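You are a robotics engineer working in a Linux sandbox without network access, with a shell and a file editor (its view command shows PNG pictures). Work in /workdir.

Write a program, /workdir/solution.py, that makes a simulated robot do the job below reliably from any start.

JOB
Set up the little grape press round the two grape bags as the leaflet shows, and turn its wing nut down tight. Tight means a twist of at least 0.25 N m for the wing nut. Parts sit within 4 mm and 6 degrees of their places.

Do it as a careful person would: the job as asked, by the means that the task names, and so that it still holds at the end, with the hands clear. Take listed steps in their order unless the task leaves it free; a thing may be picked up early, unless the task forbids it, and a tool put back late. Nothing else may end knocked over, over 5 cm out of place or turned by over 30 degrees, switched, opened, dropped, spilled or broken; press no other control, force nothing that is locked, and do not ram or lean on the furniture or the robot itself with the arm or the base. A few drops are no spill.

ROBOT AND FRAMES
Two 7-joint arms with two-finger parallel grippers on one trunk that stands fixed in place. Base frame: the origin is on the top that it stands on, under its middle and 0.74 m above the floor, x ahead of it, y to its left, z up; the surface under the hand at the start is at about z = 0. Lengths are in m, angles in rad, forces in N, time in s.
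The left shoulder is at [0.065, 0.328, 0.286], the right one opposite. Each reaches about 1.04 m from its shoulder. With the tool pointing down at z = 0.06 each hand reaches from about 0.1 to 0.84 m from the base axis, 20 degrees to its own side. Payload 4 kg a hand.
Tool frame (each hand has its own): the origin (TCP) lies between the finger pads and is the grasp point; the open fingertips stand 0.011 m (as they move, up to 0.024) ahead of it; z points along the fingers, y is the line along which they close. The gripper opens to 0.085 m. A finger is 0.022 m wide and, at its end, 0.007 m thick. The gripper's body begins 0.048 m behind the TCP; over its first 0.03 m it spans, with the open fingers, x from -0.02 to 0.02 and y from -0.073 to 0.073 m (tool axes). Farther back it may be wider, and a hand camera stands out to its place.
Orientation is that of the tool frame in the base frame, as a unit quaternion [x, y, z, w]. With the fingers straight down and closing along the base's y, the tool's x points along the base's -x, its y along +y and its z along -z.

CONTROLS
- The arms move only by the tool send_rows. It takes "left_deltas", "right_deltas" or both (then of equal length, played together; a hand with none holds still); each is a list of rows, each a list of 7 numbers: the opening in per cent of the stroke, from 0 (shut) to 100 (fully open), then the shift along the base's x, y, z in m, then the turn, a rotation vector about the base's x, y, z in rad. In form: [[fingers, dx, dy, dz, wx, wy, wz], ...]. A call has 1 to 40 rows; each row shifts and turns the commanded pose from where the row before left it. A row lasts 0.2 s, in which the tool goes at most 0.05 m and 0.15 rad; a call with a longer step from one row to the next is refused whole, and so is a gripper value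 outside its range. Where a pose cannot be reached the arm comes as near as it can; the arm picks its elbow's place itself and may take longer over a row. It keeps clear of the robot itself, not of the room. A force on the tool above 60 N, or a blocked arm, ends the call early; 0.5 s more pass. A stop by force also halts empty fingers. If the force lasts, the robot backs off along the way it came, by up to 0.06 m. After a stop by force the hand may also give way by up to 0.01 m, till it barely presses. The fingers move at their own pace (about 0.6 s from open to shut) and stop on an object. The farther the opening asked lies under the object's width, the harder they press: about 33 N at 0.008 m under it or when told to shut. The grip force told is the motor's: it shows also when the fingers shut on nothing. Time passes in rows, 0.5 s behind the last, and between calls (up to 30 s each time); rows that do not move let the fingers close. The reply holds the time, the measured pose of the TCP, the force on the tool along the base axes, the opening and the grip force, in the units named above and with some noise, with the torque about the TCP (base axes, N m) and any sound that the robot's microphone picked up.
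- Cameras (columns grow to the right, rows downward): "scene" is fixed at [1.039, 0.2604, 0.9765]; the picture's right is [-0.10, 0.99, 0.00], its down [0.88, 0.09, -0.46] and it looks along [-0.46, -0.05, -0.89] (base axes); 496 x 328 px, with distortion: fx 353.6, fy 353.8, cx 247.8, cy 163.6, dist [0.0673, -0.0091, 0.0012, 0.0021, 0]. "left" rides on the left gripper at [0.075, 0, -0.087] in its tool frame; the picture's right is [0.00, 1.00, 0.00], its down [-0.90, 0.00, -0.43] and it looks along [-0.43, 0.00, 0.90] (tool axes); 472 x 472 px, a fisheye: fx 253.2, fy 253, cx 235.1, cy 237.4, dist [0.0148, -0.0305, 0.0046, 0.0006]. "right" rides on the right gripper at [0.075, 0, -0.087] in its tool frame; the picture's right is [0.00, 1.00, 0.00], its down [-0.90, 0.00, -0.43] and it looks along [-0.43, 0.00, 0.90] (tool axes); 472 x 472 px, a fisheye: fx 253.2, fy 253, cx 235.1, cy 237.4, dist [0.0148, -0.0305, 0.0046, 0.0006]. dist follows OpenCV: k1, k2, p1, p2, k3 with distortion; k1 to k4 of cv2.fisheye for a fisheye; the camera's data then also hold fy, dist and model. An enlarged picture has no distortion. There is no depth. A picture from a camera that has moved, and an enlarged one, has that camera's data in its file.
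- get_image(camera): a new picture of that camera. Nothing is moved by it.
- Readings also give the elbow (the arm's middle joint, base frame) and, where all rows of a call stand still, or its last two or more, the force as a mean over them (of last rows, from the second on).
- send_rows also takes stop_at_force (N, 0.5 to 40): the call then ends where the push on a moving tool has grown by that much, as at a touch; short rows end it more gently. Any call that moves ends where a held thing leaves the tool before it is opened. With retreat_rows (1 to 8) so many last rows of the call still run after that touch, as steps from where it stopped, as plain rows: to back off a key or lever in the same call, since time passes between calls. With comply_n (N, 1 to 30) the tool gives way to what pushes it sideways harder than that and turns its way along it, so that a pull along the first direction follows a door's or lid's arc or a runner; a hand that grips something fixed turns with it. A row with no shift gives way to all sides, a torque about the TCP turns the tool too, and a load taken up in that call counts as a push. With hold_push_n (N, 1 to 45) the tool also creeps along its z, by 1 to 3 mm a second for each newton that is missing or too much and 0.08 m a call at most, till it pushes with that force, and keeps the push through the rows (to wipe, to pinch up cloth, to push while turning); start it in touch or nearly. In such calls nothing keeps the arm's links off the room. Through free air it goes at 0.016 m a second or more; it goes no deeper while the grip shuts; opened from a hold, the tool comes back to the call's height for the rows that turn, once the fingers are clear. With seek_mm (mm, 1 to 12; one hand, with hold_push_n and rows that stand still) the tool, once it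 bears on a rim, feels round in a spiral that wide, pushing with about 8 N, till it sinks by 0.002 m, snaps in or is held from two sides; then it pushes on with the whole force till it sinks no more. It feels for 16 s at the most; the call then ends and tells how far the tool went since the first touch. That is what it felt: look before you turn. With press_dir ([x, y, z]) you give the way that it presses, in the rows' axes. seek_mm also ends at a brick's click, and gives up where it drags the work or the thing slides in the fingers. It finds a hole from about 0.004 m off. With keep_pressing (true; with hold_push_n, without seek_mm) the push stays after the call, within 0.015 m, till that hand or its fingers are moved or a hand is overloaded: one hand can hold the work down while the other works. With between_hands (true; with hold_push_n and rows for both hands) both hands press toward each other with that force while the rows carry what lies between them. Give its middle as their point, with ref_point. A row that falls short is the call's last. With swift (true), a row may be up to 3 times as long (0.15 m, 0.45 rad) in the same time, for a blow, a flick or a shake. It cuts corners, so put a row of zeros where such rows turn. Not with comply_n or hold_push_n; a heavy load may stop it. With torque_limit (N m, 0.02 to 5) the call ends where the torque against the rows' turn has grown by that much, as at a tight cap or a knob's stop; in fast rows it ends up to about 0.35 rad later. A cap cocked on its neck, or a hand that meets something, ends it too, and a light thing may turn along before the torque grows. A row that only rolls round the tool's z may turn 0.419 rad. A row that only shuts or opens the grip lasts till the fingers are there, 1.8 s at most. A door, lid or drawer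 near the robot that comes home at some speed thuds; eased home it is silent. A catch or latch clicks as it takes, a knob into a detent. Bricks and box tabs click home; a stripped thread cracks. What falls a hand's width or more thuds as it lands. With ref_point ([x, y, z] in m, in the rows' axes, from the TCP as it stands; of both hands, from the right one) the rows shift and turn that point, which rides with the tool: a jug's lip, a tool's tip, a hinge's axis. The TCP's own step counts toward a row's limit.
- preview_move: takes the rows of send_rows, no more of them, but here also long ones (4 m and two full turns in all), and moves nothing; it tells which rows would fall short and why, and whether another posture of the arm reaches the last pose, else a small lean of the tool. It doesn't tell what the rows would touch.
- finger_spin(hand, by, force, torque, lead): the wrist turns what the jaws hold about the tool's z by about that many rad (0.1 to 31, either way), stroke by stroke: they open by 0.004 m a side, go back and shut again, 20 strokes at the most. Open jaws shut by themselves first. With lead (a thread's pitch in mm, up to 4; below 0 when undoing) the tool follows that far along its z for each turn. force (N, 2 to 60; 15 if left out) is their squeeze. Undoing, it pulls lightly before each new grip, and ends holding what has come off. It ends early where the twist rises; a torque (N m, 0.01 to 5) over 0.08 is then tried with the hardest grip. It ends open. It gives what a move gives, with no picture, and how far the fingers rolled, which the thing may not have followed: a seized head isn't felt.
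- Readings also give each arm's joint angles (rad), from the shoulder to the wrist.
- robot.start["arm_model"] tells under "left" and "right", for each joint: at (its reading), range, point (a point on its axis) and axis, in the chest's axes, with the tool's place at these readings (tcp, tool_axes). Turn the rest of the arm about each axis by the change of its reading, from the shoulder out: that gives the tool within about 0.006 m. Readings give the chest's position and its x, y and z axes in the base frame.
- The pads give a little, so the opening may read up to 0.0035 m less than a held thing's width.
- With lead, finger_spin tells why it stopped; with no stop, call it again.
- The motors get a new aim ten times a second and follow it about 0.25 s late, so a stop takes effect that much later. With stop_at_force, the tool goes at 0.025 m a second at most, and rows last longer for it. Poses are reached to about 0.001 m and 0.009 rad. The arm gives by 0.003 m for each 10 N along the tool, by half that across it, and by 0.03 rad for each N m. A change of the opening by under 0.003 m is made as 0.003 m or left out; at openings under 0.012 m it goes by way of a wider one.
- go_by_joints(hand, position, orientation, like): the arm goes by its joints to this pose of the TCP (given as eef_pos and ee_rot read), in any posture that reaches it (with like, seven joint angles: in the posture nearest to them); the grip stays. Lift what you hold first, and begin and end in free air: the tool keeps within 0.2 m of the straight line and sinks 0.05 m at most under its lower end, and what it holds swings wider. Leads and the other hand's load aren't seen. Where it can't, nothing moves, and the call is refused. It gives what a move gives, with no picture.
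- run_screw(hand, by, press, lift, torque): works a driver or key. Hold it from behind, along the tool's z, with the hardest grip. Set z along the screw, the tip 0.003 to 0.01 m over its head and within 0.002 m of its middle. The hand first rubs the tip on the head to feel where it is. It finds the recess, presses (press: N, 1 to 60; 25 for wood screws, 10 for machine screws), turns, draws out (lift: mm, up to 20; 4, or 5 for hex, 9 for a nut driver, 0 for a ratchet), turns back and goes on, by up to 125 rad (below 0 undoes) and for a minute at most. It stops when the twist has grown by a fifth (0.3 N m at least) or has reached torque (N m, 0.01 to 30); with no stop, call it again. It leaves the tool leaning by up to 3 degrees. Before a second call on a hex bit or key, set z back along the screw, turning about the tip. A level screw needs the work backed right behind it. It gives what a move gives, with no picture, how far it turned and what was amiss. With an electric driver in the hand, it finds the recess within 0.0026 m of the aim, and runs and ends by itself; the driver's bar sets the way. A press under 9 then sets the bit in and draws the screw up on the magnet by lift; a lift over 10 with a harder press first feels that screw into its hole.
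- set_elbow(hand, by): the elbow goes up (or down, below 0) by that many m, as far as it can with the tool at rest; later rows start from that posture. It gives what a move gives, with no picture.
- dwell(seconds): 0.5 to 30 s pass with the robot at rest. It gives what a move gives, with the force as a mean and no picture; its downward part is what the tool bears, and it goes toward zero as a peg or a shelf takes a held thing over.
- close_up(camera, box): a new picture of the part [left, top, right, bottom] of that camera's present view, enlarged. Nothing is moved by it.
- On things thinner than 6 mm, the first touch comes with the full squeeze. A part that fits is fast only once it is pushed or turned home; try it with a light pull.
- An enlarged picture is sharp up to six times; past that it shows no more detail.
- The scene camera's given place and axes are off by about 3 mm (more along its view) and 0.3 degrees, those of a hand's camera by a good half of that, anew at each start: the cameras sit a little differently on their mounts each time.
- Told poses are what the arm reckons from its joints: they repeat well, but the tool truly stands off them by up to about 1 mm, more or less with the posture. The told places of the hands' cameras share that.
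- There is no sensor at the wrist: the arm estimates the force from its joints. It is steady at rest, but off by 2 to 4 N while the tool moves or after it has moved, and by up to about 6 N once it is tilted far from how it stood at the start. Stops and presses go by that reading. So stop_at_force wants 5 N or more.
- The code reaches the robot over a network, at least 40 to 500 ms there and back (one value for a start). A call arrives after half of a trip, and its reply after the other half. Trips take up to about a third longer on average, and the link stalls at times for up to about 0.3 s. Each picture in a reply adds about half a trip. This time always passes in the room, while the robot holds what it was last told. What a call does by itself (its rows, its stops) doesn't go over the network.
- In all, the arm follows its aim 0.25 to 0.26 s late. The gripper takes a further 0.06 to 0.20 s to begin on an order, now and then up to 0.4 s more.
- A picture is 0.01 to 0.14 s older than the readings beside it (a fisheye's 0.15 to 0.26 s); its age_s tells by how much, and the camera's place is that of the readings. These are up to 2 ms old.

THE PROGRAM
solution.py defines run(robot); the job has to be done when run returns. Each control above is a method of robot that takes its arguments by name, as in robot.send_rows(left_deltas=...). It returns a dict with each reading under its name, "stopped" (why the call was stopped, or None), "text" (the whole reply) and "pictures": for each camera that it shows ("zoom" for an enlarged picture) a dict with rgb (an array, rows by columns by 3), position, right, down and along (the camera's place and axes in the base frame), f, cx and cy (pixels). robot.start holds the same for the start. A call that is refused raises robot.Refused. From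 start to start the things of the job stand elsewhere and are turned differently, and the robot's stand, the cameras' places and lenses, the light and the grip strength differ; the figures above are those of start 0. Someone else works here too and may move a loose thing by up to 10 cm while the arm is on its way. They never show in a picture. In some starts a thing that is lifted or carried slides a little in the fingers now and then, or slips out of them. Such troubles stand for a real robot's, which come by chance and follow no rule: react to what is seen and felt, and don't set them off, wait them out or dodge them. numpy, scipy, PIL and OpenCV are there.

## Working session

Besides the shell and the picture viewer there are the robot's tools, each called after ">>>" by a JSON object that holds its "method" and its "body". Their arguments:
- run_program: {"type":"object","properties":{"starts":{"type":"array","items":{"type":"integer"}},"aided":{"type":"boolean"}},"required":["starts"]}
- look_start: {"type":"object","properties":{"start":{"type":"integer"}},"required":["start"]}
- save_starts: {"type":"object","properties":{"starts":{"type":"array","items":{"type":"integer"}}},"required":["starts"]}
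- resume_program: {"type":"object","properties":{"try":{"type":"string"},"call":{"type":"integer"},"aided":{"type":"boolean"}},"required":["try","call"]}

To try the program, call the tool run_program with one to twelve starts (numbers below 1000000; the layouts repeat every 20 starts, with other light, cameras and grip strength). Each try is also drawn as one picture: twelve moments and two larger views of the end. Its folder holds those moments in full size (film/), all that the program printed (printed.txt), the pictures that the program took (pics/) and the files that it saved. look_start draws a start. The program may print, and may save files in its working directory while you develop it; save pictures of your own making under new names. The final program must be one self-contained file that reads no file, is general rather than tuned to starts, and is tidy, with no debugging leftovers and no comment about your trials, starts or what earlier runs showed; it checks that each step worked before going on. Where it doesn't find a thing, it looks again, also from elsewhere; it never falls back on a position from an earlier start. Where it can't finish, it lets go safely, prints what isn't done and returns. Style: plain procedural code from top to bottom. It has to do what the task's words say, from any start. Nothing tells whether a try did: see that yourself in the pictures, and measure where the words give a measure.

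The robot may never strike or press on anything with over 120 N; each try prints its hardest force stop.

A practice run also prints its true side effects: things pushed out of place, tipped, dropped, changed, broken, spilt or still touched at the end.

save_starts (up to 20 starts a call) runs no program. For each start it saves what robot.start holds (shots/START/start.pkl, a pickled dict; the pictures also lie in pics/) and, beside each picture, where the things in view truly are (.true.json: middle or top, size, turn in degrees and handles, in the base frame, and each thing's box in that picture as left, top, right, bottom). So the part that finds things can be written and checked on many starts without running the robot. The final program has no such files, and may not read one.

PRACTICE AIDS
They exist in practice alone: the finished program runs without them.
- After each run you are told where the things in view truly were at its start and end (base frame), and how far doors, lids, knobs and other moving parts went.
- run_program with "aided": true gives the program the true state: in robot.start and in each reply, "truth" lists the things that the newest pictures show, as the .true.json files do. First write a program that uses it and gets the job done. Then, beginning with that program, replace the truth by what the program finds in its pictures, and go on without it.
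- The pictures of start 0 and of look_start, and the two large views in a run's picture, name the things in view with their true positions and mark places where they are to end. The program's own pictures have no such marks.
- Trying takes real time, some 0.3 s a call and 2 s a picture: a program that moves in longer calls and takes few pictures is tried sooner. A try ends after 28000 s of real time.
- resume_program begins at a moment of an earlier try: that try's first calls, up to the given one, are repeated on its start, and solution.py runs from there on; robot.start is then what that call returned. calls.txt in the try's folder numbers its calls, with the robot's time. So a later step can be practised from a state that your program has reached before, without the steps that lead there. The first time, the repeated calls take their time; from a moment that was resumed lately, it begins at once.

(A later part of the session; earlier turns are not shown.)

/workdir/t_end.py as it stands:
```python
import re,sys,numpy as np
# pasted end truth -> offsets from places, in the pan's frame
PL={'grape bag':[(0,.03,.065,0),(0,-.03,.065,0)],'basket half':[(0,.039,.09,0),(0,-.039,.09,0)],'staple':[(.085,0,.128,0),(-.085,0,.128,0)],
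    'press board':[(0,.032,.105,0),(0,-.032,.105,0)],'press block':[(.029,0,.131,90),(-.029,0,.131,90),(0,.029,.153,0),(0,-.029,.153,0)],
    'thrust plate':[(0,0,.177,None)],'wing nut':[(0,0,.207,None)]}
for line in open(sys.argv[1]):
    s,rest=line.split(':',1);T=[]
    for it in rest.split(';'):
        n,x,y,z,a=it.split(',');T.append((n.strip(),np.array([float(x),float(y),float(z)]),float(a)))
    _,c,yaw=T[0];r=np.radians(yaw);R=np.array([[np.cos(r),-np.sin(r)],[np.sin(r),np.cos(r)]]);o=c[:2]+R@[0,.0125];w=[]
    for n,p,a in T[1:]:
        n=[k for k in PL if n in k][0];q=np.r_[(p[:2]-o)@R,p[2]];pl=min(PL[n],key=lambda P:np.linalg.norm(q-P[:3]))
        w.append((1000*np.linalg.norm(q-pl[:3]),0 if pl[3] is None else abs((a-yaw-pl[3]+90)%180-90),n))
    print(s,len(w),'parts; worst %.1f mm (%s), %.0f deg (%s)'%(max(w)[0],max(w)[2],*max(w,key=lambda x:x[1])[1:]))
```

>>> {"method": "run_program", "body": {"starts": [180,181,182,183,184,185,186,187,188,189]}}

```text
start 180: the program ran to its end; ended at 1114 s after 455 calls; force stops 0; side effects: none; picture: runs/047_start180/film.png
truly, at the start (base frame, m): press pan middle [0.424, 0.157, 0.105], turned 49.0 degrees; basket half middle [0.154, -0.015, 0.05], turned -134.0 degrees; staple middle [0.522, -0.016, 0.033], turned 135.0 degrees; grape bag middle [0.287, -0.071, 0.025], turned 128.0 degrees; press board middle [0.186, -0.253, 0.015], turned -156.0 degrees; press block middle [0.369, -0.146, 0.011], turned 81.0 degrees; press block middle [0.353, -0.002, 0.011], turned 156.0 degrees; basket half middle [0.548, 0.444, 0.05], turned -127.0 degrees; staple middle [0.581, 0.044, 0.033], turned 135.0 degrees; grape bag middle [0.648, 0.178, 0.025], turned 141.0 degrees; press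 board middle [0.706, 0.285, 0.015], turned -54.0 degrees; press block middle [0.861, 0.313, 0.011], turned -11.0 degrees; press block middle [0.729, 0.435, 0.011], turned -175.0 degrees; thrust plate middle [0.138, 0.166, 0.013], turned 132.0 degrees; wing nut middle [0.58, 0.306, 0.017], turned -44.0 degrees; leaflet middle [0.344, 0.551, 0.133], turned 49.0 degrees
truly, at the end (base frame, m): press pan middle [0.424, 0.157, 0.105], turned 49.0 degrees; basket half middle [0.386, 0.192, 0.09], turned 50.0 degrees; staple middle [0.361, 0.102, 0.128], turned 50.0 degrees; press board middle [0.44, 0.146, 0.105], turned -131.0 degrees; press block middle [0.396, 0.145, 0.131], turned 139.0 degrees; press block middle [0.434, 0.188, 0.131], turned 139.0 degrees; basket half middle [0.445, 0.141, 0.09], turned -130.0 degrees; staple middle [0.471, 0.231, 0.128], turned 50.0 degrees; press board middle [0.391, 0.187, 0.105], turned 50.0 degrees; press block middle [0.436, 0.146, 0.153], turned 49.0 degrees; press block middle [0.392, 0.183, 0.153], turned -130.0 degrees; thrust plate middle [0.414, 0.166, 0.177], turned -179.0 degrees; wing nut middle [0.415, 0.166, 0.207], turned 180.0 degrees; leaflet middle [0.344, 0.551, 0.133], turned 49.0 degrees
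Trouble: it found no way there; nothing moved
The press is set up and its wing nut is tight.

start 181: the program ran to its end; ended at 1038 s after 436 calls; force stops 0; side effects: none; picture: runs/047_start181/film.png
truly, at the start (base frame, m): press pan middle [0.423, 0.113, 0.105], turned 57.0 degrees; basket half middle [0.203, 0.019, 0.05], turned 135.0 degrees; staple middle [0.522, -0.086, 0.033], turned 135.0 degrees; grape bag middle [0.285, -0.16, 0.025], turned -20.0 degrees; press board middle [0.19, -0.254, 0.015], turned -3.0 degrees; press block middle [0.363, -0.208, 0.011], turned 30.0 degrees; press block middle [0.298, -0.319, 0.011], turned 11.0 degrees; basket half middle [0.633, 0.495, 0.05], turned -127.0 degrees; staple middle [0.581, -0.027, 0.033], turned 135.0 degrees; grape bag middle [0.536, 0.329, 0.025], turned 130.0 degrees; press board middle [0.716, 0.223, 0.015], turned 36.0 degrees; press block middle [0.63, 0.162, 0.011], turned 120.0 degrees; press block middle [0.774, 0.174, 0.011], turned 41.0 degrees; thrust plate middle [0.097, -0.115, 0.013], turned -155.0 degrees; wing nut middle [0.654, 0.35, 0.017], turned -92.0 degrees; leaflet middle [0.373, 0.495, 0.133], turned 43.0 degrees
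truly, at the end (base frame, m): press pan middle [0.423, 0.113, 0.105], turned 57.0 degrees; basket half middle [0.445, 0.099, 0.09], turned -123.0 degrees; staple middle [0.367, 0.049, 0.128], turned 57.0 degrees; press board middle [0.386, 0.138, 0.105], turned 55.0 degrees; press block middle [0.396, 0.097, 0.131], turned 147.0 degrees; press block middle [0.427, 0.144, 0.131], turned 147.0 degrees; basket half middle [0.38, 0.141, 0.09], turned 57.0 degrees; staple middle [0.459, 0.191, 0.128], turned 57.0 degrees; press board middle [0.44, 0.103, 0.105], turned -123.0 degrees; press block middle [0.389, 0.135, 0.153], turned -123.0 degrees; press block middle [0.436, 0.104, 0.153], turned 58.0 degrees; thrust plate middle [0.412, 0.119, 0.177], turned -99.0 degrees; wing nut middle [0.413, 0.12, 0.207], turned -179.0 degrees; leaflet middle [0.373, 0.495, 0.133], turned 43.0 degrees
The press is set up and its wing nut is tight.

start 182: the program ran to its end; ended at 1055 s after 434 calls; force stops 0; side effects: none; picture: runs/047_start182/film.png
truly, at the start (base frame, m): press pan middle [0.305, 0.293, 0.105], turned 97.0 degrees; basket half middle [0.105, 0.074, 0.05], turned -89.0 degrees; staple middle [0.48, 0.258, 0.033], turned -180.0 degrees; grape bag middle [0.267, 0.095, 0.025], turned 75.0 degrees; press board middle [0.292, -0.074, 0.015], turned -99.0 degrees; press block middle [0.426, 0.085, 0.011], turned -107.0 degrees; press block middle [0.403, -0.065, 0.011], turned 36.0 degrees; basket half middle [0.155, 0.527, 0.05], turned 86.0 degrees; staple middle [0.48, 0.342, 0.033], turned -180.0 degrees; grape bag middle [0.378, 0.534, 0.025], turned 14.0 degrees; press board middle [0.387, 0.675, 0.015], turned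 64.0 degrees; press block middle [0.505, 0.442, 0.011], turned -110.0 degrees; press block middle [0.502, 0.678, 0.011], turned -36.0 degrees; thrust plate middle [0.141, -0.132, 0.013], turned -26.0 degrees; wing nut middle [0.21, 0.739, 0.017], turned -29.0 degrees
truly, at the end (base frame, m): press pan middle [0.305, 0.293, 0.105], turned 97.0 degrees; basket half middle [0.332, 0.296, 0.09], turned -84.0 degrees; staple middle [0.302, 0.208, 0.128], turned 96.0 degrees; press board middle [0.261, 0.29, 0.105], turned 95.0 degrees; press block middle [0.29, 0.321, 0.131], turned 6.0 degrees; press block middle [0.297, 0.263, 0.131], turned -174.0 degrees; basket half middle [0.254, 0.288, 0.09], turned 96.0 degrees; staple middle [0.284, 0.377, 0.128], turned 96.0 degrees; press board middle [0.325, 0.295, 0.105], turned -85.0 degrees; press block middle [0.321, 0.296, 0.153], turned -84.0 degrees; press block middle [0.264, 0.289, 0.153], turned -84.0 degrees; thrust plate middle [0.293, 0.293, 0.177], turned 70.0 degrees; wing nut middle [0.293, 0.292, 0.207], turned -134.0 degrees; leaflet middle [0.001, 0.654, 0.133], turned 90.0 degrees; back board middle [0.2, -0.895, 0.07], turned 90.0 degrees; side board middle [0.25, -0.895, 0.053], turned 90.0 degrees
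The press is set up and its wing nut is tight.

start 183: the program ran to its end; ended at 1056 s after 439 calls; force stops 0; side effects: none; picture: runs/047_start183/film.png
truly, at the start (base frame, m): press pan middle [0.377, 0.201, 0.105], turned -134.0 degrees; basket half middle [0.134, 0.116, 0.05], turned -128.0 degrees; staple middle [0.522, -0.016, 0.033], turned 135.0 degrees; grape bag middle [0.27, 0.045, 0.025], turned -85.0 degrees; press board middle [0.312, -0.145, 0.015], turned 128.0 degrees; press block middle [0.358, -0.048, 0.011], turned 165.0 degrees; press block middle [0.219, -0.3, 0.011], turned -103.0 degrees; basket half middle [0.49, 0.38, 0.05], turned 138.0 degrees; staple middle [0.581, 0.044, 0.033], turned 135.0 degrees; grape bag middle [0.614, 0.247, 0.025], turned -154.0 degrees; press board middle [0.7, 0.349, 0.015], turned 116.0 degrees; press block middle [0.622, 0.466, 0.011], turned -129.0 degrees; press block middle [0.83, 0.415, 0.011], turned -38.0 degrees; thrust plate middle [0.142, -0.206, 0.013], turned 1.0 degrees; wing nut middle [0.689, 0.595, 0.017], turned -58.0 degrees; leaflet middle [0.353, 0.575, 0.133], turned 48.0 degrees
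truly, at the end (base frame, m): press pan middle [0.377, 0.201, 0.105], turned -134.0 degrees; basket half middle [0.415, 0.166, 0.09], turned -133.0 degrees; staple middle [0.444, 0.254, 0.128], turned -134.0 degrees; press board middle [0.363, 0.215, 0.105], turned 45.0 degrees; press block middle [0.365, 0.172, 0.131], turned -45.0 degrees; press block middle [0.406, 0.172, 0.153], turned 47.0 degrees; basket half middle [0.358, 0.22, 0.09], turned 46.0 degrees; staple middle [0.328, 0.131, 0.128], turned -134.0 degrees; press board middle [0.409, 0.17, 0.105], turned -134.0 degrees; press block middle [0.406, 0.213, 0.131], turned 136.0 degrees; press block middle [0.364, 0.212, 0.153], turned 47.0 degrees; thrust plate middle [0.385, 0.192, 0.177], turned -134.0 degrees; wing nut middle [0.386, 0.192, 0.207], turned -7.0 degrees; leaflet middle [0.353, 0.575, 0.133], turned 48.0 degrees
The press is set up and its wing nut is tight.

start 184: the program ran to its end; ended at 1074 s after 448 calls; force stops 0; side effects: none; picture: runs/047_start184/film.png
truly, at the start (base frame, m): press pan middle [0.474, 0.111, 0.105], turned 39.0 degrees; basket half middle [0.165, 0.058, 0.05], turned -162.0 degrees; staple middle [0.557, -0.051, 0.033], turned 135.0 degrees; grape bag middle [0.329, -0.093, 0.025], turned -85.0 degrees; press board middle [0.208, -0.148, 0.015], turned 46.0 degrees; press block middle [0.515, -0.126, 0.011], turned -83.0 degrees; press block middle [0.427, -0.183, 0.011], turned 108.0 degrees; basket half middle [0.567, 0.393, 0.05], turned 48.0 degrees; staple middle [0.617, 0.008, 0.033], turned 135.0 degrees; grape bag middle [0.681, 0.204, 0.025], turned 84.0 degrees; press board middle [0.678, 0.342, 0.015],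 turned 38.0 degrees; press block middle [0.712, 0.049, 0.011], turned 43.0 degrees; press block middle [0.795, 0.315, 0.011], turned 122.0 degrees; thrust plate middle [0.018, -0.149, 0.013], turned -87.0 degrees; wing nut middle [0.744, 0.521, 0.017], turned -58.0 degrees; leaflet middle [0.432, 0.505, 0.133], turned 45.0 degrees
truly, at the end (base frame, m): press pan middle [0.474, 0.111, 0.105], turned 39.0 degrees; basket half middle [0.441, 0.151, 0.09], turned 39.0 degrees; staple middle [0.531, 0.173, 0.128], turned -142.0 degrees; press board middle [0.486, 0.095, 0.105], turned -141.0 degrees; press block middle [0.446, 0.142, 0.153], turned -141.0 degrees; press block middle [0.442, 0.102, 0.131], turned 128.0 degrees; basket half middle [0.49, 0.09, 0.09], turned -141.0 degrees; staple middle [0.4, 0.068, 0.128], turned 38.0 degrees; press board middle [0.446, 0.147, 0.105], turned 38.0 degrees; press block middle [0.488, 0.139, 0.131], turned 128.0 degrees; press block middle [0.482, 0.099, 0.153], turned -140.0 degrees; thrust plate middle [0.465, 0.121, 0.177], turned 31.0 degrees; wing nut middle [0.466, 0.12, 0.207], turned 142.0 degrees
Trouble: stopped in row 6 (left hand): the held thing left the tool; the commanded pose is now the measured one
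The press is set up and its wing nut is tight.

start 185: the program ran to its end; ended at 1143 s after 442 calls; force stops 0; side effects: none; picture: runs/047_start185/film.png
truly, at the start (base frame, m): press pan middle [0.399, 0.136, 0.105], turned -132.0 degrees; basket half middle [0.174, 0.033, 0.05], turned -153.0 degrees; staple middle [0.522, -0.086, 0.033], turned 135.0 degrees; grape bag middle [0.252, -0.075, 0.025], turned 34.0 degrees; press board middle [0.357, -0.192, 0.015], turned 133.0 degrees; press block middle [0.329, -0.005, 0.011], turned -45.0 degrees; press block middle [0.486, -0.021, 0.011], turned -122.0 degrees; basket half middle [0.538, 0.37, 0.05], turned 62.0 degrees; staple middle [0.581, -0.027, 0.033], turned 135.0 degrees; grape bag middle [0.716, 0.431, 0.025], turned -164.0 degrees; press board middle [0.76, 0.322, 0.015], turned -111.0 degrees; press block middle [0.662, 0.151, 0.011], turned 152.0 degrees; press block middle [0.802, 0.198, 0.011], turned -105.0 degrees; thrust plate middle [-0.074, -0.181, 0.013], turned -159.0 degrees; wing nut middle [0.647, 0.541, 0.017], turned -89.0 degrees; leaflet middle [0.375, 0.518, 0.133], turned 49.0 degrees
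truly, at the end (base frame, m): press pan middle [0.399, 0.136, 0.105], turned -132.0 degrees; basket half middle [0.38, 0.154, 0.09], turned 48.0 degrees; staple middle [0.352, 0.064, 0.128], turned -132.0 degrees; press board middle [0.385, 0.149, 0.105], turned 48.0 degrees; press block middle [0.43, 0.109, 0.153], turned 50.0 degrees; press block middle [0.389, 0.108, 0.131], turned -42.0 degrees; basket half middle [0.438, 0.102, 0.09], turned -131.0 degrees; staple middle [0.465, 0.191, 0.128], turned 49.0 degrees; press board middle [0.433, 0.107, 0.105], turned -131.0 degrees; press block middle [0.428, 0.15, 0.131], turned 139.0 degrees; press block middle [0.385, 0.147, 0.153], turned -130.0 degrees; thrust plate middle [0.408, 0.128, 0.177], turned 69.0 degrees; wing nut middle [0.408, 0.128, 0.207], turned 24.0 degrees; leaflet middle [0.375, 0.518, 0.133], turned 49.0 degrees
The press is set up and its wing nut is tight.

start 186: the program ran to its end; ended at 1011 s after 435 calls; force stops 0; side effects: none; picture: runs/047_start186/film.png
truly, at the start (base frame, m): press pan middle [0.363, 0.289, 0.105], turned 178.0 degrees; basket half middle [0.266, 0.048, 0.05], turned -83.0 degrees; staple middle [0.58, 0.258, 0.033], turned 180.0 degrees; grape bag middle [0.419, 0.087, 0.025], turned -122.0 degrees; press board middle [0.461, -0.05, 0.015], turned 97.0 degrees; press block middle [0.533, 0.174, 0.011], turned -50.0 degrees; press block middle [0.574, -0.002, 0.011], turned -125.0 degrees; basket half middle [0.318, 0.658, 0.05], turned -90.0 degrees; staple middle [0.58, 0.342, 0.033], turned 180.0 degrees; grape bag middle [0.418, 0.519, 0.025], turned -123.0 degrees; press board middle [0.489, 0.655, 0.015], turned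 -91.0 degrees; press block middle [0.582, 0.481, 0.011], turned 52.0 degrees; press block middle [0.618, 0.633, 0.011], turned -96.0 degrees; thrust plate middle [0.198, -0.138, 0.013], turned -83.0 degrees; wing nut middle [0.393, 0.817, 0.017], turned 128.0 degrees; leaflet middle [0.073, 0.629, 0.133], turned 92.0 degrees
truly, at the end (base frame, m): press pan middle [0.363, 0.289, 0.105], turned 178.0 degrees; basket half middle [0.365, 0.316, 0.09], turned -3.0 degrees; staple middle [0.278, 0.281, 0.128], turned 178.0 degrees; press board middle [0.363, 0.309, 0.105], turned -2.0 degrees; press block middle [0.364, 0.306, 0.153], turned -1.0 degrees; press block middle [0.392, 0.275, 0.131], turned 87.0 degrees; basket half middle [0.362, 0.238, 0.09], turned 177.0 degrees; staple middle [0.448, 0.273, 0.128], turned 178.0 degrees; press board middle [0.363, 0.245, 0.105], turned 178.0 degrees; press block middle [0.335, 0.279, 0.131], turned -93.0 degrees; press block middle [0.364, 0.248, 0.153], turned 179.0 degrees; thrust plate middle [0.363, 0.277, 0.177], turned 94.0 degrees; wing nut middle [0.363, 0.277, 0.207], turned 161.0 degrees; leaflet middle [0.073, 0.629, 0.133], turned 92.0 degrees; back board middle [0.3, -0.895, 0.07], turned 90.0 degrees
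The press is set up and its wing nut is tight.

start 187: the program ran to its end; ended at 1186 s after 498 calls; force stops 0; side effects: none; picture: runs/047_start187/film.png
truly, at the start (base frame, m): press pan middle [0.258, 0.287, 0.105], turned 94.0 degrees; basket half middle [0.198, 0.045, 0.05], turned -107.0 degrees; staple middle [0.48, 0.258, 0.033], turned 180.0 degrees; grape bag middle [0.455, 0.084, 0.025], turned 26.0 degrees; press board middle [0.347, -0.079, 0.015], turned 142.0 degrees; press block middle [0.515, -0.069, 0.011], turned -94.0 degrees; press block middle [0.347, 0.066, 0.011], turned 90.0 degrees; basket half middle [0.169, 0.547, 0.05], turned 93.0 degrees; staple middle [0.48, 0.342, 0.033], turned 180.0 degrees; grape bag middle [0.358, 0.469, 0.025], turned 71.0 degrees; press board middle [0.41, 0.644, 0.015], turned -105.0 degrees; press block middle [0.483, 0.491, 0.011], turned 72.0 degrees; press block middle [0.276, 0.538, 0.011], turned -70.0 degrees; thrust plate middle [0.075, -0.16, 0.013], turned 31.0 degrees; wing nut middle [0.189, 0.774, 0.017], turned 173.0 degrees
truly, at the end (base frame, m): press pan middle [0.258, 0.287, 0.105], turned 94.0 degrees; basket half middle [0.207, 0.284, 0.09], turned 94.0 degrees; staple middle [0.241, 0.371, 0.128], turned -87.0 degrees; press board middle [0.277, 0.289, 0.105], turned -87.0 degrees; press block middle [0.247, 0.257, 0.131], turned 4.0 degrees; press block middle [0.243, 0.314, 0.131], turned -175.0 degrees; basket half middle [0.285, 0.289, 0.09], turned -86.0 degrees; staple middle [0.253, 0.203, 0.128], turned 94.0 degrees; press board middle [0.215, 0.284, 0.105], turned 94.0 degrees; press block middle [0.217, 0.285, 0.153], turned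 -84.0 degrees; press block middle [0.275, 0.288, 0.153], turned 95.0 degrees; thrust plate middle [0.246, 0.286, 0.177], turned -36.0 degrees; wing nut middle [0.246, 0.286, 0.207], turned 80.0 degrees; leaflet middle [-0.026, 0.608, 0.133], turned 93.0 degrees; back board middle [0.2, -0.895, 0.07], turned 90.0 degrees; side board middle [0.25, -0.895, 0.053], turned 90.0 degrees
Trouble: the pan does not take the bag, and is looked over
The press is set up and its wing nut is tight.

start 188: the program ran to its end; ended at 1127 s after 470 calls; force stops 0; side effects: none; picture: runs/047_start188/film.png
truly, at the start (base frame, m): press pan middle [0.389, 0.177, 0.105], turned -47.0 degrees; basket half middle [0.156, 0.08, 0.05], turned -3.0 degrees; staple middle [0.522, -0.016, 0.033], turned 135.0 degrees; grape bag middle [0.43, -0.006, 0.025], turned -125.0 degrees; press board middle [0.195, -0.173, 0.015], turned -136.0 degrees; press block middle [0.301, -0.073, 0.011], turned -18.0 degrees; press block middle [0.316, -0.23, 0.011], turned 27.0 degrees; basket half middle [0.554, 0.406, 0.05], turned 41.0 degrees; staple middle [0.581, 0.044, 0.033], turned 135.0 degrees; grape bag middle [0.597, 0.26, 0.025], turned 153.0 degrees; press board middle [0.729, 0.334, 0.015], turned -92.0 degrees; press block middle [0.683, 0.191, 0.011], turned 60.0 degrees; press block middle [0.843, 0.433, 0.011], turned 101.0 degrees; thrust plate middle [-0.036, -0.137, 0.013], turned 33.0 degrees; wing nut middle [0.541, 0.537, 0.017], turned 40.0 degrees; leaflet middle [0.348, 0.598, 0.133], turned 43.0 degrees
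truly, at the end (base frame, m): press pan middle [0.389, 0.177, 0.105], turned -47.0 degrees; basket half middle [0.37, 0.16, 0.09], turned 133.0 degrees; staple middle [0.341, 0.249, 0.128], turned 132.0 degrees; press board middle [0.423, 0.208, 0.105], turned -47.0 degrees; press block middle [0.419, 0.165, 0.131], turned -137.0 degrees; press block middle [0.419, 0.207, 0.153], turned -45.0 degrees; basket half middle [0.428, 0.213, 0.09], turned -47.0 degrees; staple middle [0.456, 0.124, 0.128], turned -48.0 degrees; press board middle [0.375, 0.165, 0.105], turned 135.0 degrees; press block middle [0.379, 0.207, 0.131], turned -136.0 degrees; press block middle [0.378, 0.167, 0.153], turned -46.0 degrees; thrust plate middle [0.398, 0.186, 0.177], turned 83.0 degrees; wing nut middle [0.399, 0.186, 0.207], turned -64.0 degrees; leaflet middle [0.348, 0.598, 0.133], turned 43.0 degrees
The press is set up and its wing nut is tight.

start 189: the program ran to its end; ended at 1341 s after 527 calls; force stops 0; side effects: none; picture: runs/047_start189/film.png
truly, at the start (base frame, m): press pan middle [0.426, 0.14, 0.105], turned 45.0 degrees; basket half middle [0.15, 0.076, 0.05], turned 101.0 degrees; staple middle [0.522, -0.016, 0.033], turned 135.0 degrees; grape bag middle [0.32, -0.021, 0.025], turned 169.0 degrees; press board middle [0.238, -0.161, 0.015], turned 36.0 degrees; press block middle [0.439, -0.09, 0.011], turned -46.0 degrees; press block middle [0.358, -0.166, 0.011], turned 52.0 degrees; basket half middle [0.514, 0.436, 0.05], turned -135.0 degrees; staple middle [0.581, 0.044, 0.033], turned 135.0 degrees; grape bag middle [0.585, 0.271, 0.025], turned -149.0 degrees; press board middle [0.783, 0.271, 0.015], turned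 45.0 degrees; press block middle [0.468, 0.301, 0.011], turned -44.0 degrees; press block middle [0.698, 0.394, 0.011], turned -125.0 degrees; thrust plate middle [0.08, -0.111, 0.013], turned 106.0 degrees; wing nut middle [0.659, 0.569, 0.017], turned 151.0 degrees; leaflet middle [0.384, 0.588, 0.133], turned 52.0 degrees
truly, at the end (base frame, m): press pan middle [0.426, 0.14, 0.105], turned 45.0 degrees; basket half middle [0.39, 0.177, 0.09], turned 44.0 degrees; staple middle [0.358, 0.089, 0.128], turned -135.0 degrees; press board middle [0.395, 0.172, 0.105], turned 45.0 degrees; press block middle [0.397, 0.168, 0.153], turned 46.0 degrees; press block middle [0.396, 0.128, 0.131], turned 135.0 degrees; basket half middle [0.445, 0.121, 0.09], turned -135.0 degrees; staple middle [0.478, 0.209, 0.128], turned 45.0 degrees; press board middle [0.44, 0.125, 0.105], turned -135.0 degrees; press block middle [0.439, 0.13, 0.153], turned -134.0 degrees; press block middle [0.438, 0.17, 0.131], turned 136.0 degrees; thrust plate middle [0.416, 0.149, 0.177], turned 150.0 degrees; wing nut middle [0.417, 0.148, 0.207], turned 17.0 degrees; leaflet middle [0.384, 0.588, 0.133], turned 52.0 degrees
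Trouble: the pan does not take the half, and is looked over
Trouble: stopped in row 10 (left hand): the held thing left the tool; the commanded pose is now the measured one
Trouble: the staple cannot be gripped where it lies
The press is set up and its wing nut is tight.
```

```bash
cd /workdir && cmp solution.py runs/047_start189/solution.py && cmp solution.py bak/final_3.py && echo "solution.py is the tried version"
cat > /tmp/e47.txt <<'E'
180:pan,.424,.157,.105,49;half,.386,.192,.09,50;staple,.361,.102,.128,50;board,.44,.146,.105,-131;block,.396,.145,.131,139;block,.434,.188,.131,139;half,.445,.141,.09,-130;staple,.471,.231,.128,50;board,.391,.187,.105,50;block,.436,.146,.153,49;block,.392,.183,.153,-130;plate,.414,.166,.177,-179;nut,.415,.166,.207,180
181:pan,.423,.113,.105,57;half,.445,.099,.09,-123;staple,.367,.049,.128,57;board,.386,.138,.105,55;block,.396,.097,.131,147;block,.427,.144,.131,147;half,.38,.141,.09,57;staple,.459,.191,.128,57;board,.44,.103,.105,-123;block,.389,.135,.153,-123;block,.436,.104,.153,58;plate,.412,.119,.177,-99;nut,.413,.12,.207,-179
182:pan,.305,.293,.105,97;half,.332,.296,.09,-84;staple,.302,.208,.128,96;board,.261,.29,.105,95;block,.29,.321,.131,6;block,.297,.263,.131,-174;half,.254,.288,.09,96;staple,.284,.377,.128,96;board,.325,.295,.105,-85;block,.321,.296,.153,-84;block,.264,.289,.153,-84;plate,.293,.293,.177,70;nut,.293,.292,.207,-134
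183:pan,.377,.201,.105,-134;half,.415,.166,.09,-133;staple,.444,.254,.128,-134;board,.363,.215,.105,45;block,.365,.172,.131,-45;block,.406,.172,.153,47;half,.358,.22,.09,46;staple,.328,.131,.128,-134;board,.409,.17,.105,-134;block,.406,.213,.131,136;block,.364,.212,.153,47;plate,.385,.192,.177,-134;nut,.386,.192,.207,-7
184:pan,.474,.111,.105,39;half,.441,.151,.09,39;staple,.531,.173,.128,-142;board,.486,.095,.105,-141;block,.446,.142,.153,-141;block,.442,.102,.131,128;half,.49,.09,.09,-141;staple,.4,.068,.128,38;board,.446,.147,.105,38;block,.488,.139,.131,128;block,.482,.099,.153,-140;plate,.465,.121,.177,31;nut,.466,.12,.207,142
185:pan,.399,.136,.105,-132;half,.38,.154,.09,48;staple,.352,.064,.128,-132;board,.385,.149,.105,48;block,.43,.109,.153,50;block,.389,.108,.131,-42;half,.438,.102,.09,-131;staple,.465,.191,.128,49;board,.433,.107,.105,-131;block,.428,.15,.131,139;block,.385,.147,.153,-130;plate,.408,.128,.177,69;nut,.408,.128,.207,24
186:pan,.363,.289,.105,178;half,.365,.316,.09,-3;staple,.278,.281,.128,178;board,.363,.309,.105,-2;block,.364,.306,.153,-1;block,.392,.275,.131,87;half,.362,.238,.09,177;staple,.448,.273,.128,178;board,.363,.245,.105,178;block,.335,.279,.131,-93;block,.364,.248,.153,179;plate,.363,.277,.177,94;nut,.363,.277,.207,161
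187:pan,.258,.287,.105,94;half,.207,.284,.09,94;staple,.241,.371,.128,-87;board,.277,.289,.105,-87;block,.247,.257,.131,4;block,.243,.314,.131,-175;half,.285,.289,.09,-86;staple,.253,.203,.128,94;board,.215,.284,.105,94;block,.217,.285,.153,-84;block,.275,.288,.153,95;plate,.246,.286,.177,-36;nut,.246,.286,.207,80
188:pan,.389,.177,.105,-47;half,.37,.16,.09,133;staple,.341,.249,.128,132;board,.423,.208,.105,-47;block,.419,.165,.131,-137;block,.419,.207,.153,-45;half,.428,.213,.09,-47;staple,.456,.124,.128,-48;board,.375,.165,.105,135;block,.379,.207,.131,-136;block,.378,.167,.153,-46;plate,.398,.186,.177,83;nut,.399,.186,.207,-64
189:pan,.426,.14,.105,45;half,.39,.177,.09,44;staple,.358,.089,.128,-135;board,.395,.172,.105,45;block,.397,.168,.153,46;block,.396,.128,.131,135;half,.445,.121,.09,-135;staple,.478,.209,.128,45;board,.44,.125,.105,-135;block,.439,.13,.153,-134;block,.438,.17,.131,136;plate,.416,.149,.177,150;nut,.417,.148,.207,17
E
python t_end.py /tmp/e47.txt; python lint.py; grep -n -i -E "open\(|pickle|truth|debug|trial|start [0-9]|earlier run|TODO" solution.py | head; sed -n 1,25p solution.py
python - <<'E'
from PIL import Image
import glob
ims=[Image.open(sorted(glob.glob(f'runs/047_start{s}/film/*.png'))[-1]).convert('RGB') for s in range(180,190)]
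w,h=ims[0].size;M=Image.new('RGB',(w*4,h*3))
for i,m in enumerate(ims): M.paste(m,((i%4)*w,(i//4)*h))
M.save('v/end47.png');print(M.size)
E
```

```text
solution.py is the tried version
180 12 parts; worst 2.4 mm (staple), 1 deg (basket half)
181 12 parts; worst 1.7 mm (press block), 2 deg (press board)
182 12 parts; worst 2.4 mm (press board), 2 deg (press board)
183 12 parts; worst 1.2 mm (basket half), 1 deg (basket half)
184 12 parts; worst 2.5 mm (press block), 1 deg (staple)
185 12 parts; worst 1.9 mm (press block), 2 deg (press block)
186 12 parts; worst 2.5 mm (press block), 1 deg (basket half)
187 12 parts; worst 2.3 mm (staple), 2 deg (press block)
188 12 parts; worst 1.7 mm (press block), 2 deg (press block)
189 12 parts; worst 2.1 mm (press block), 1 deg (basket half)
lines 2268 long []
unused top ['run'] twice set()
"""Sets up the little grape press round its two bags, and turns the wing nut down tight.

The hands' cameras find the parts by colour and outline, and solid models of the parts are fitted to the edges in the
pictures. Step by step, as the leaflet shows, a part is picked up, sighted in the fingers together with the press,
lowered by feel and looked at in its place. A part that was moved or has fallen is searched for and taken up again.
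"""
import functools
import itertools

import cv2
import numpy as np
from scipy.spatial.transform import Rotation, Slerp

UP = np.array([0.0, 0.0, 1.0])
HANDS = ("left", "right")
CONTRAST = np.array([[0.33, 1.0, 0.0], [0.33, -1.0, -1.0], [0.33, 0.0, 1.0]], np.float32)


# ---------------------------------------------------------------- poses

def unit(v):
    v = np.asarray(v, float)
    return v / (np.linalg.norm(v, axis=-1, keepdims=True) + 1e-12)


(2560, 1200)
```

View /workdir/v/end47.png

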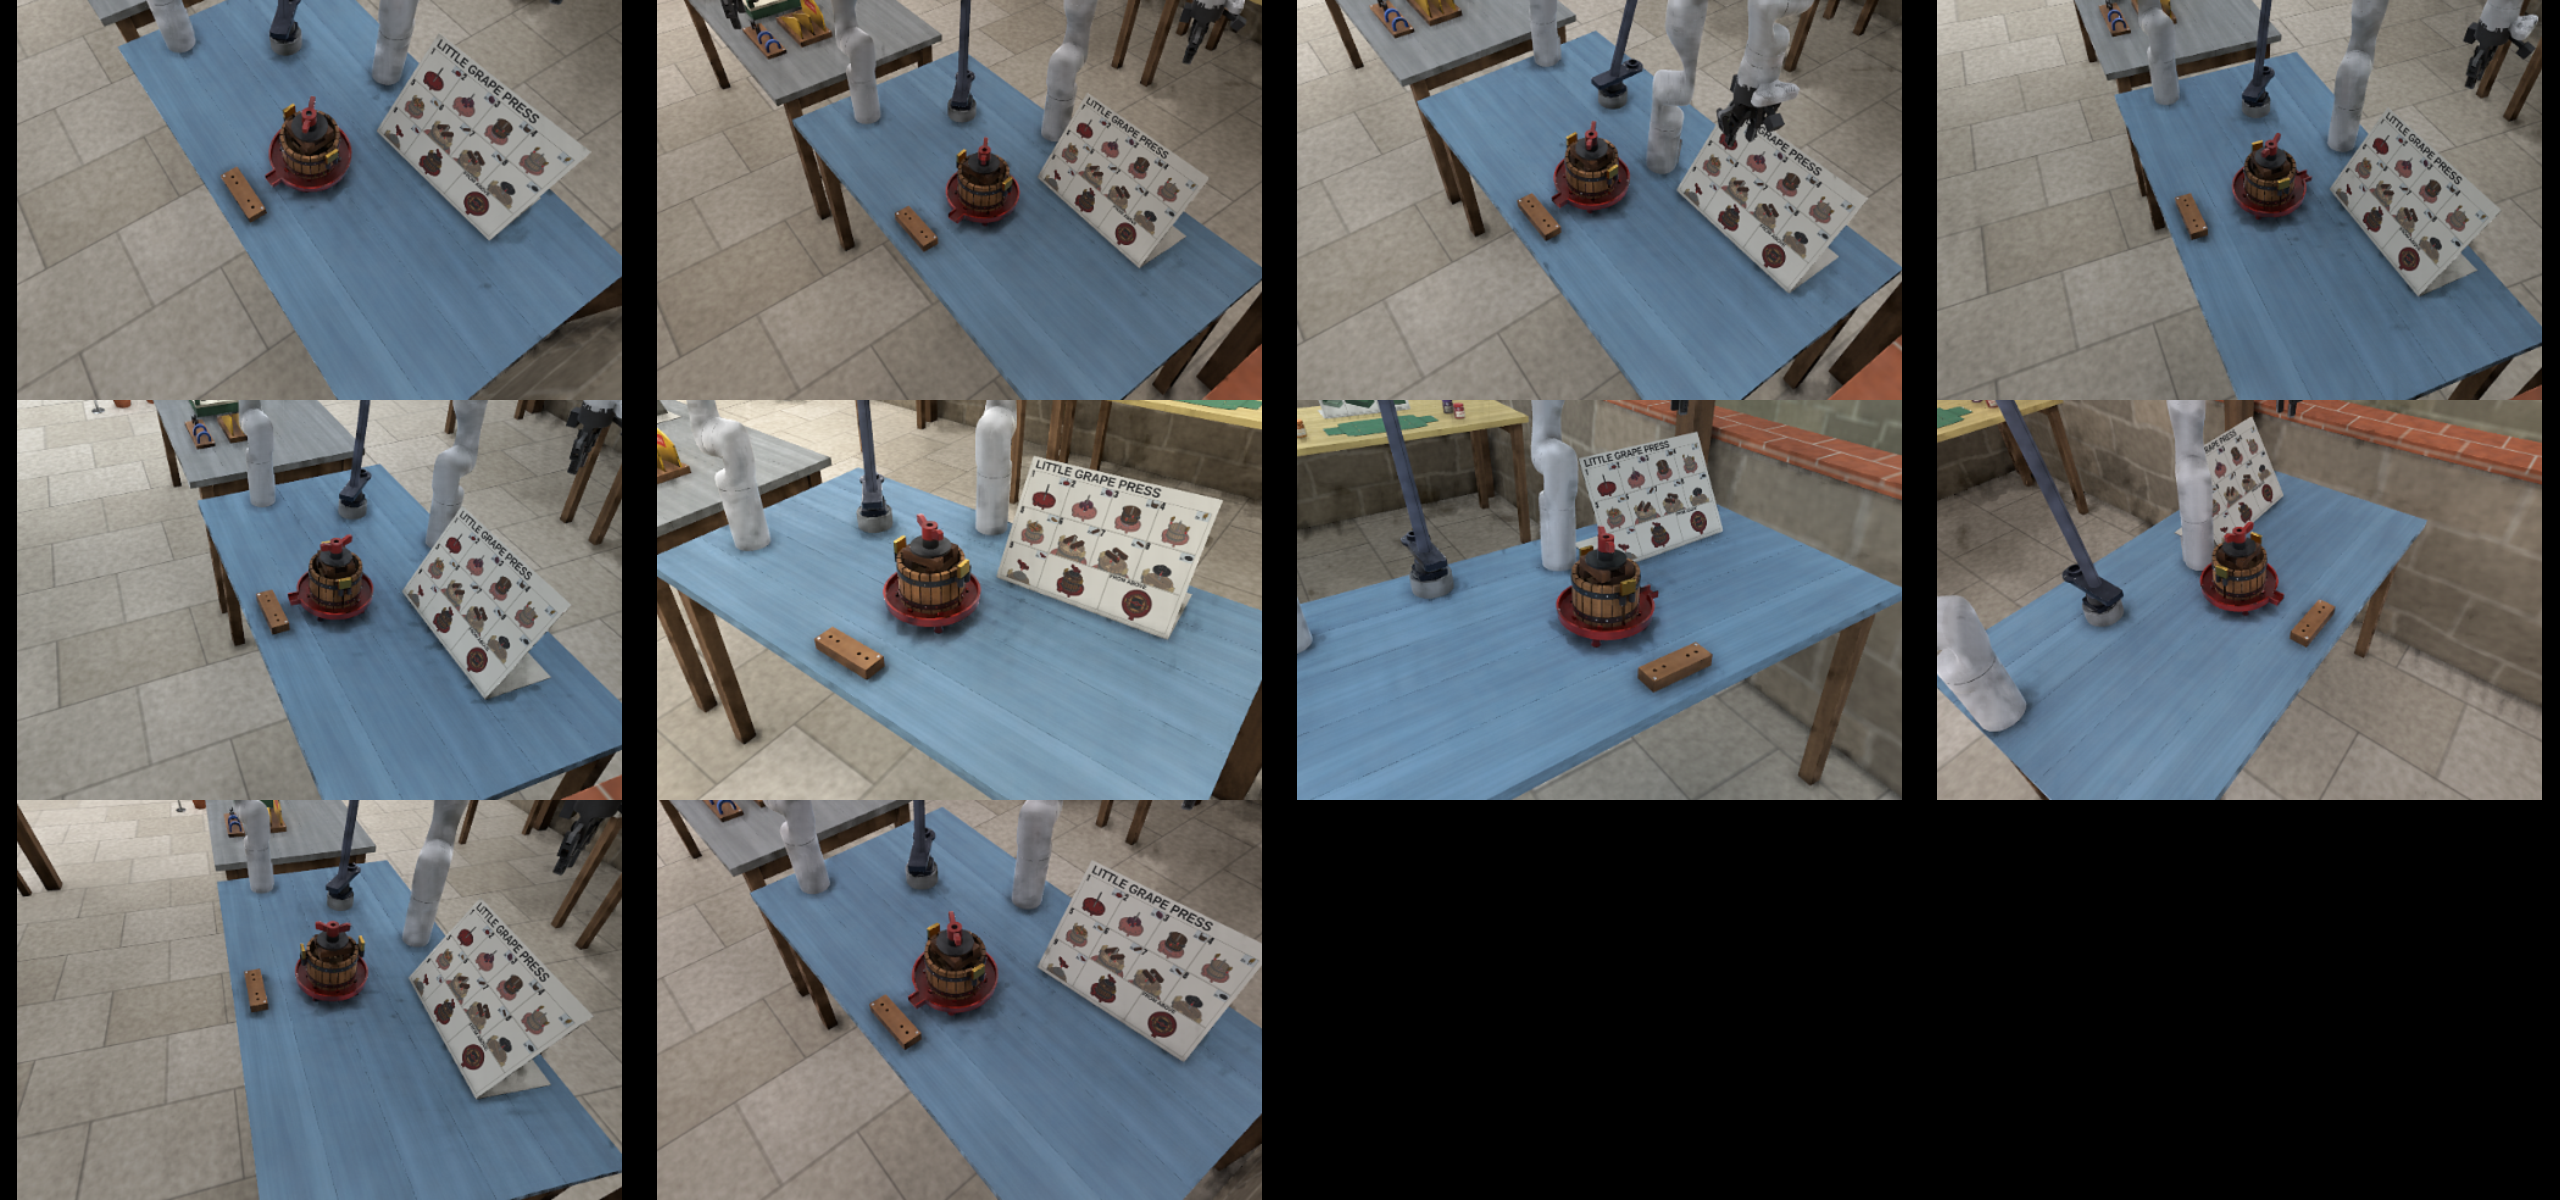

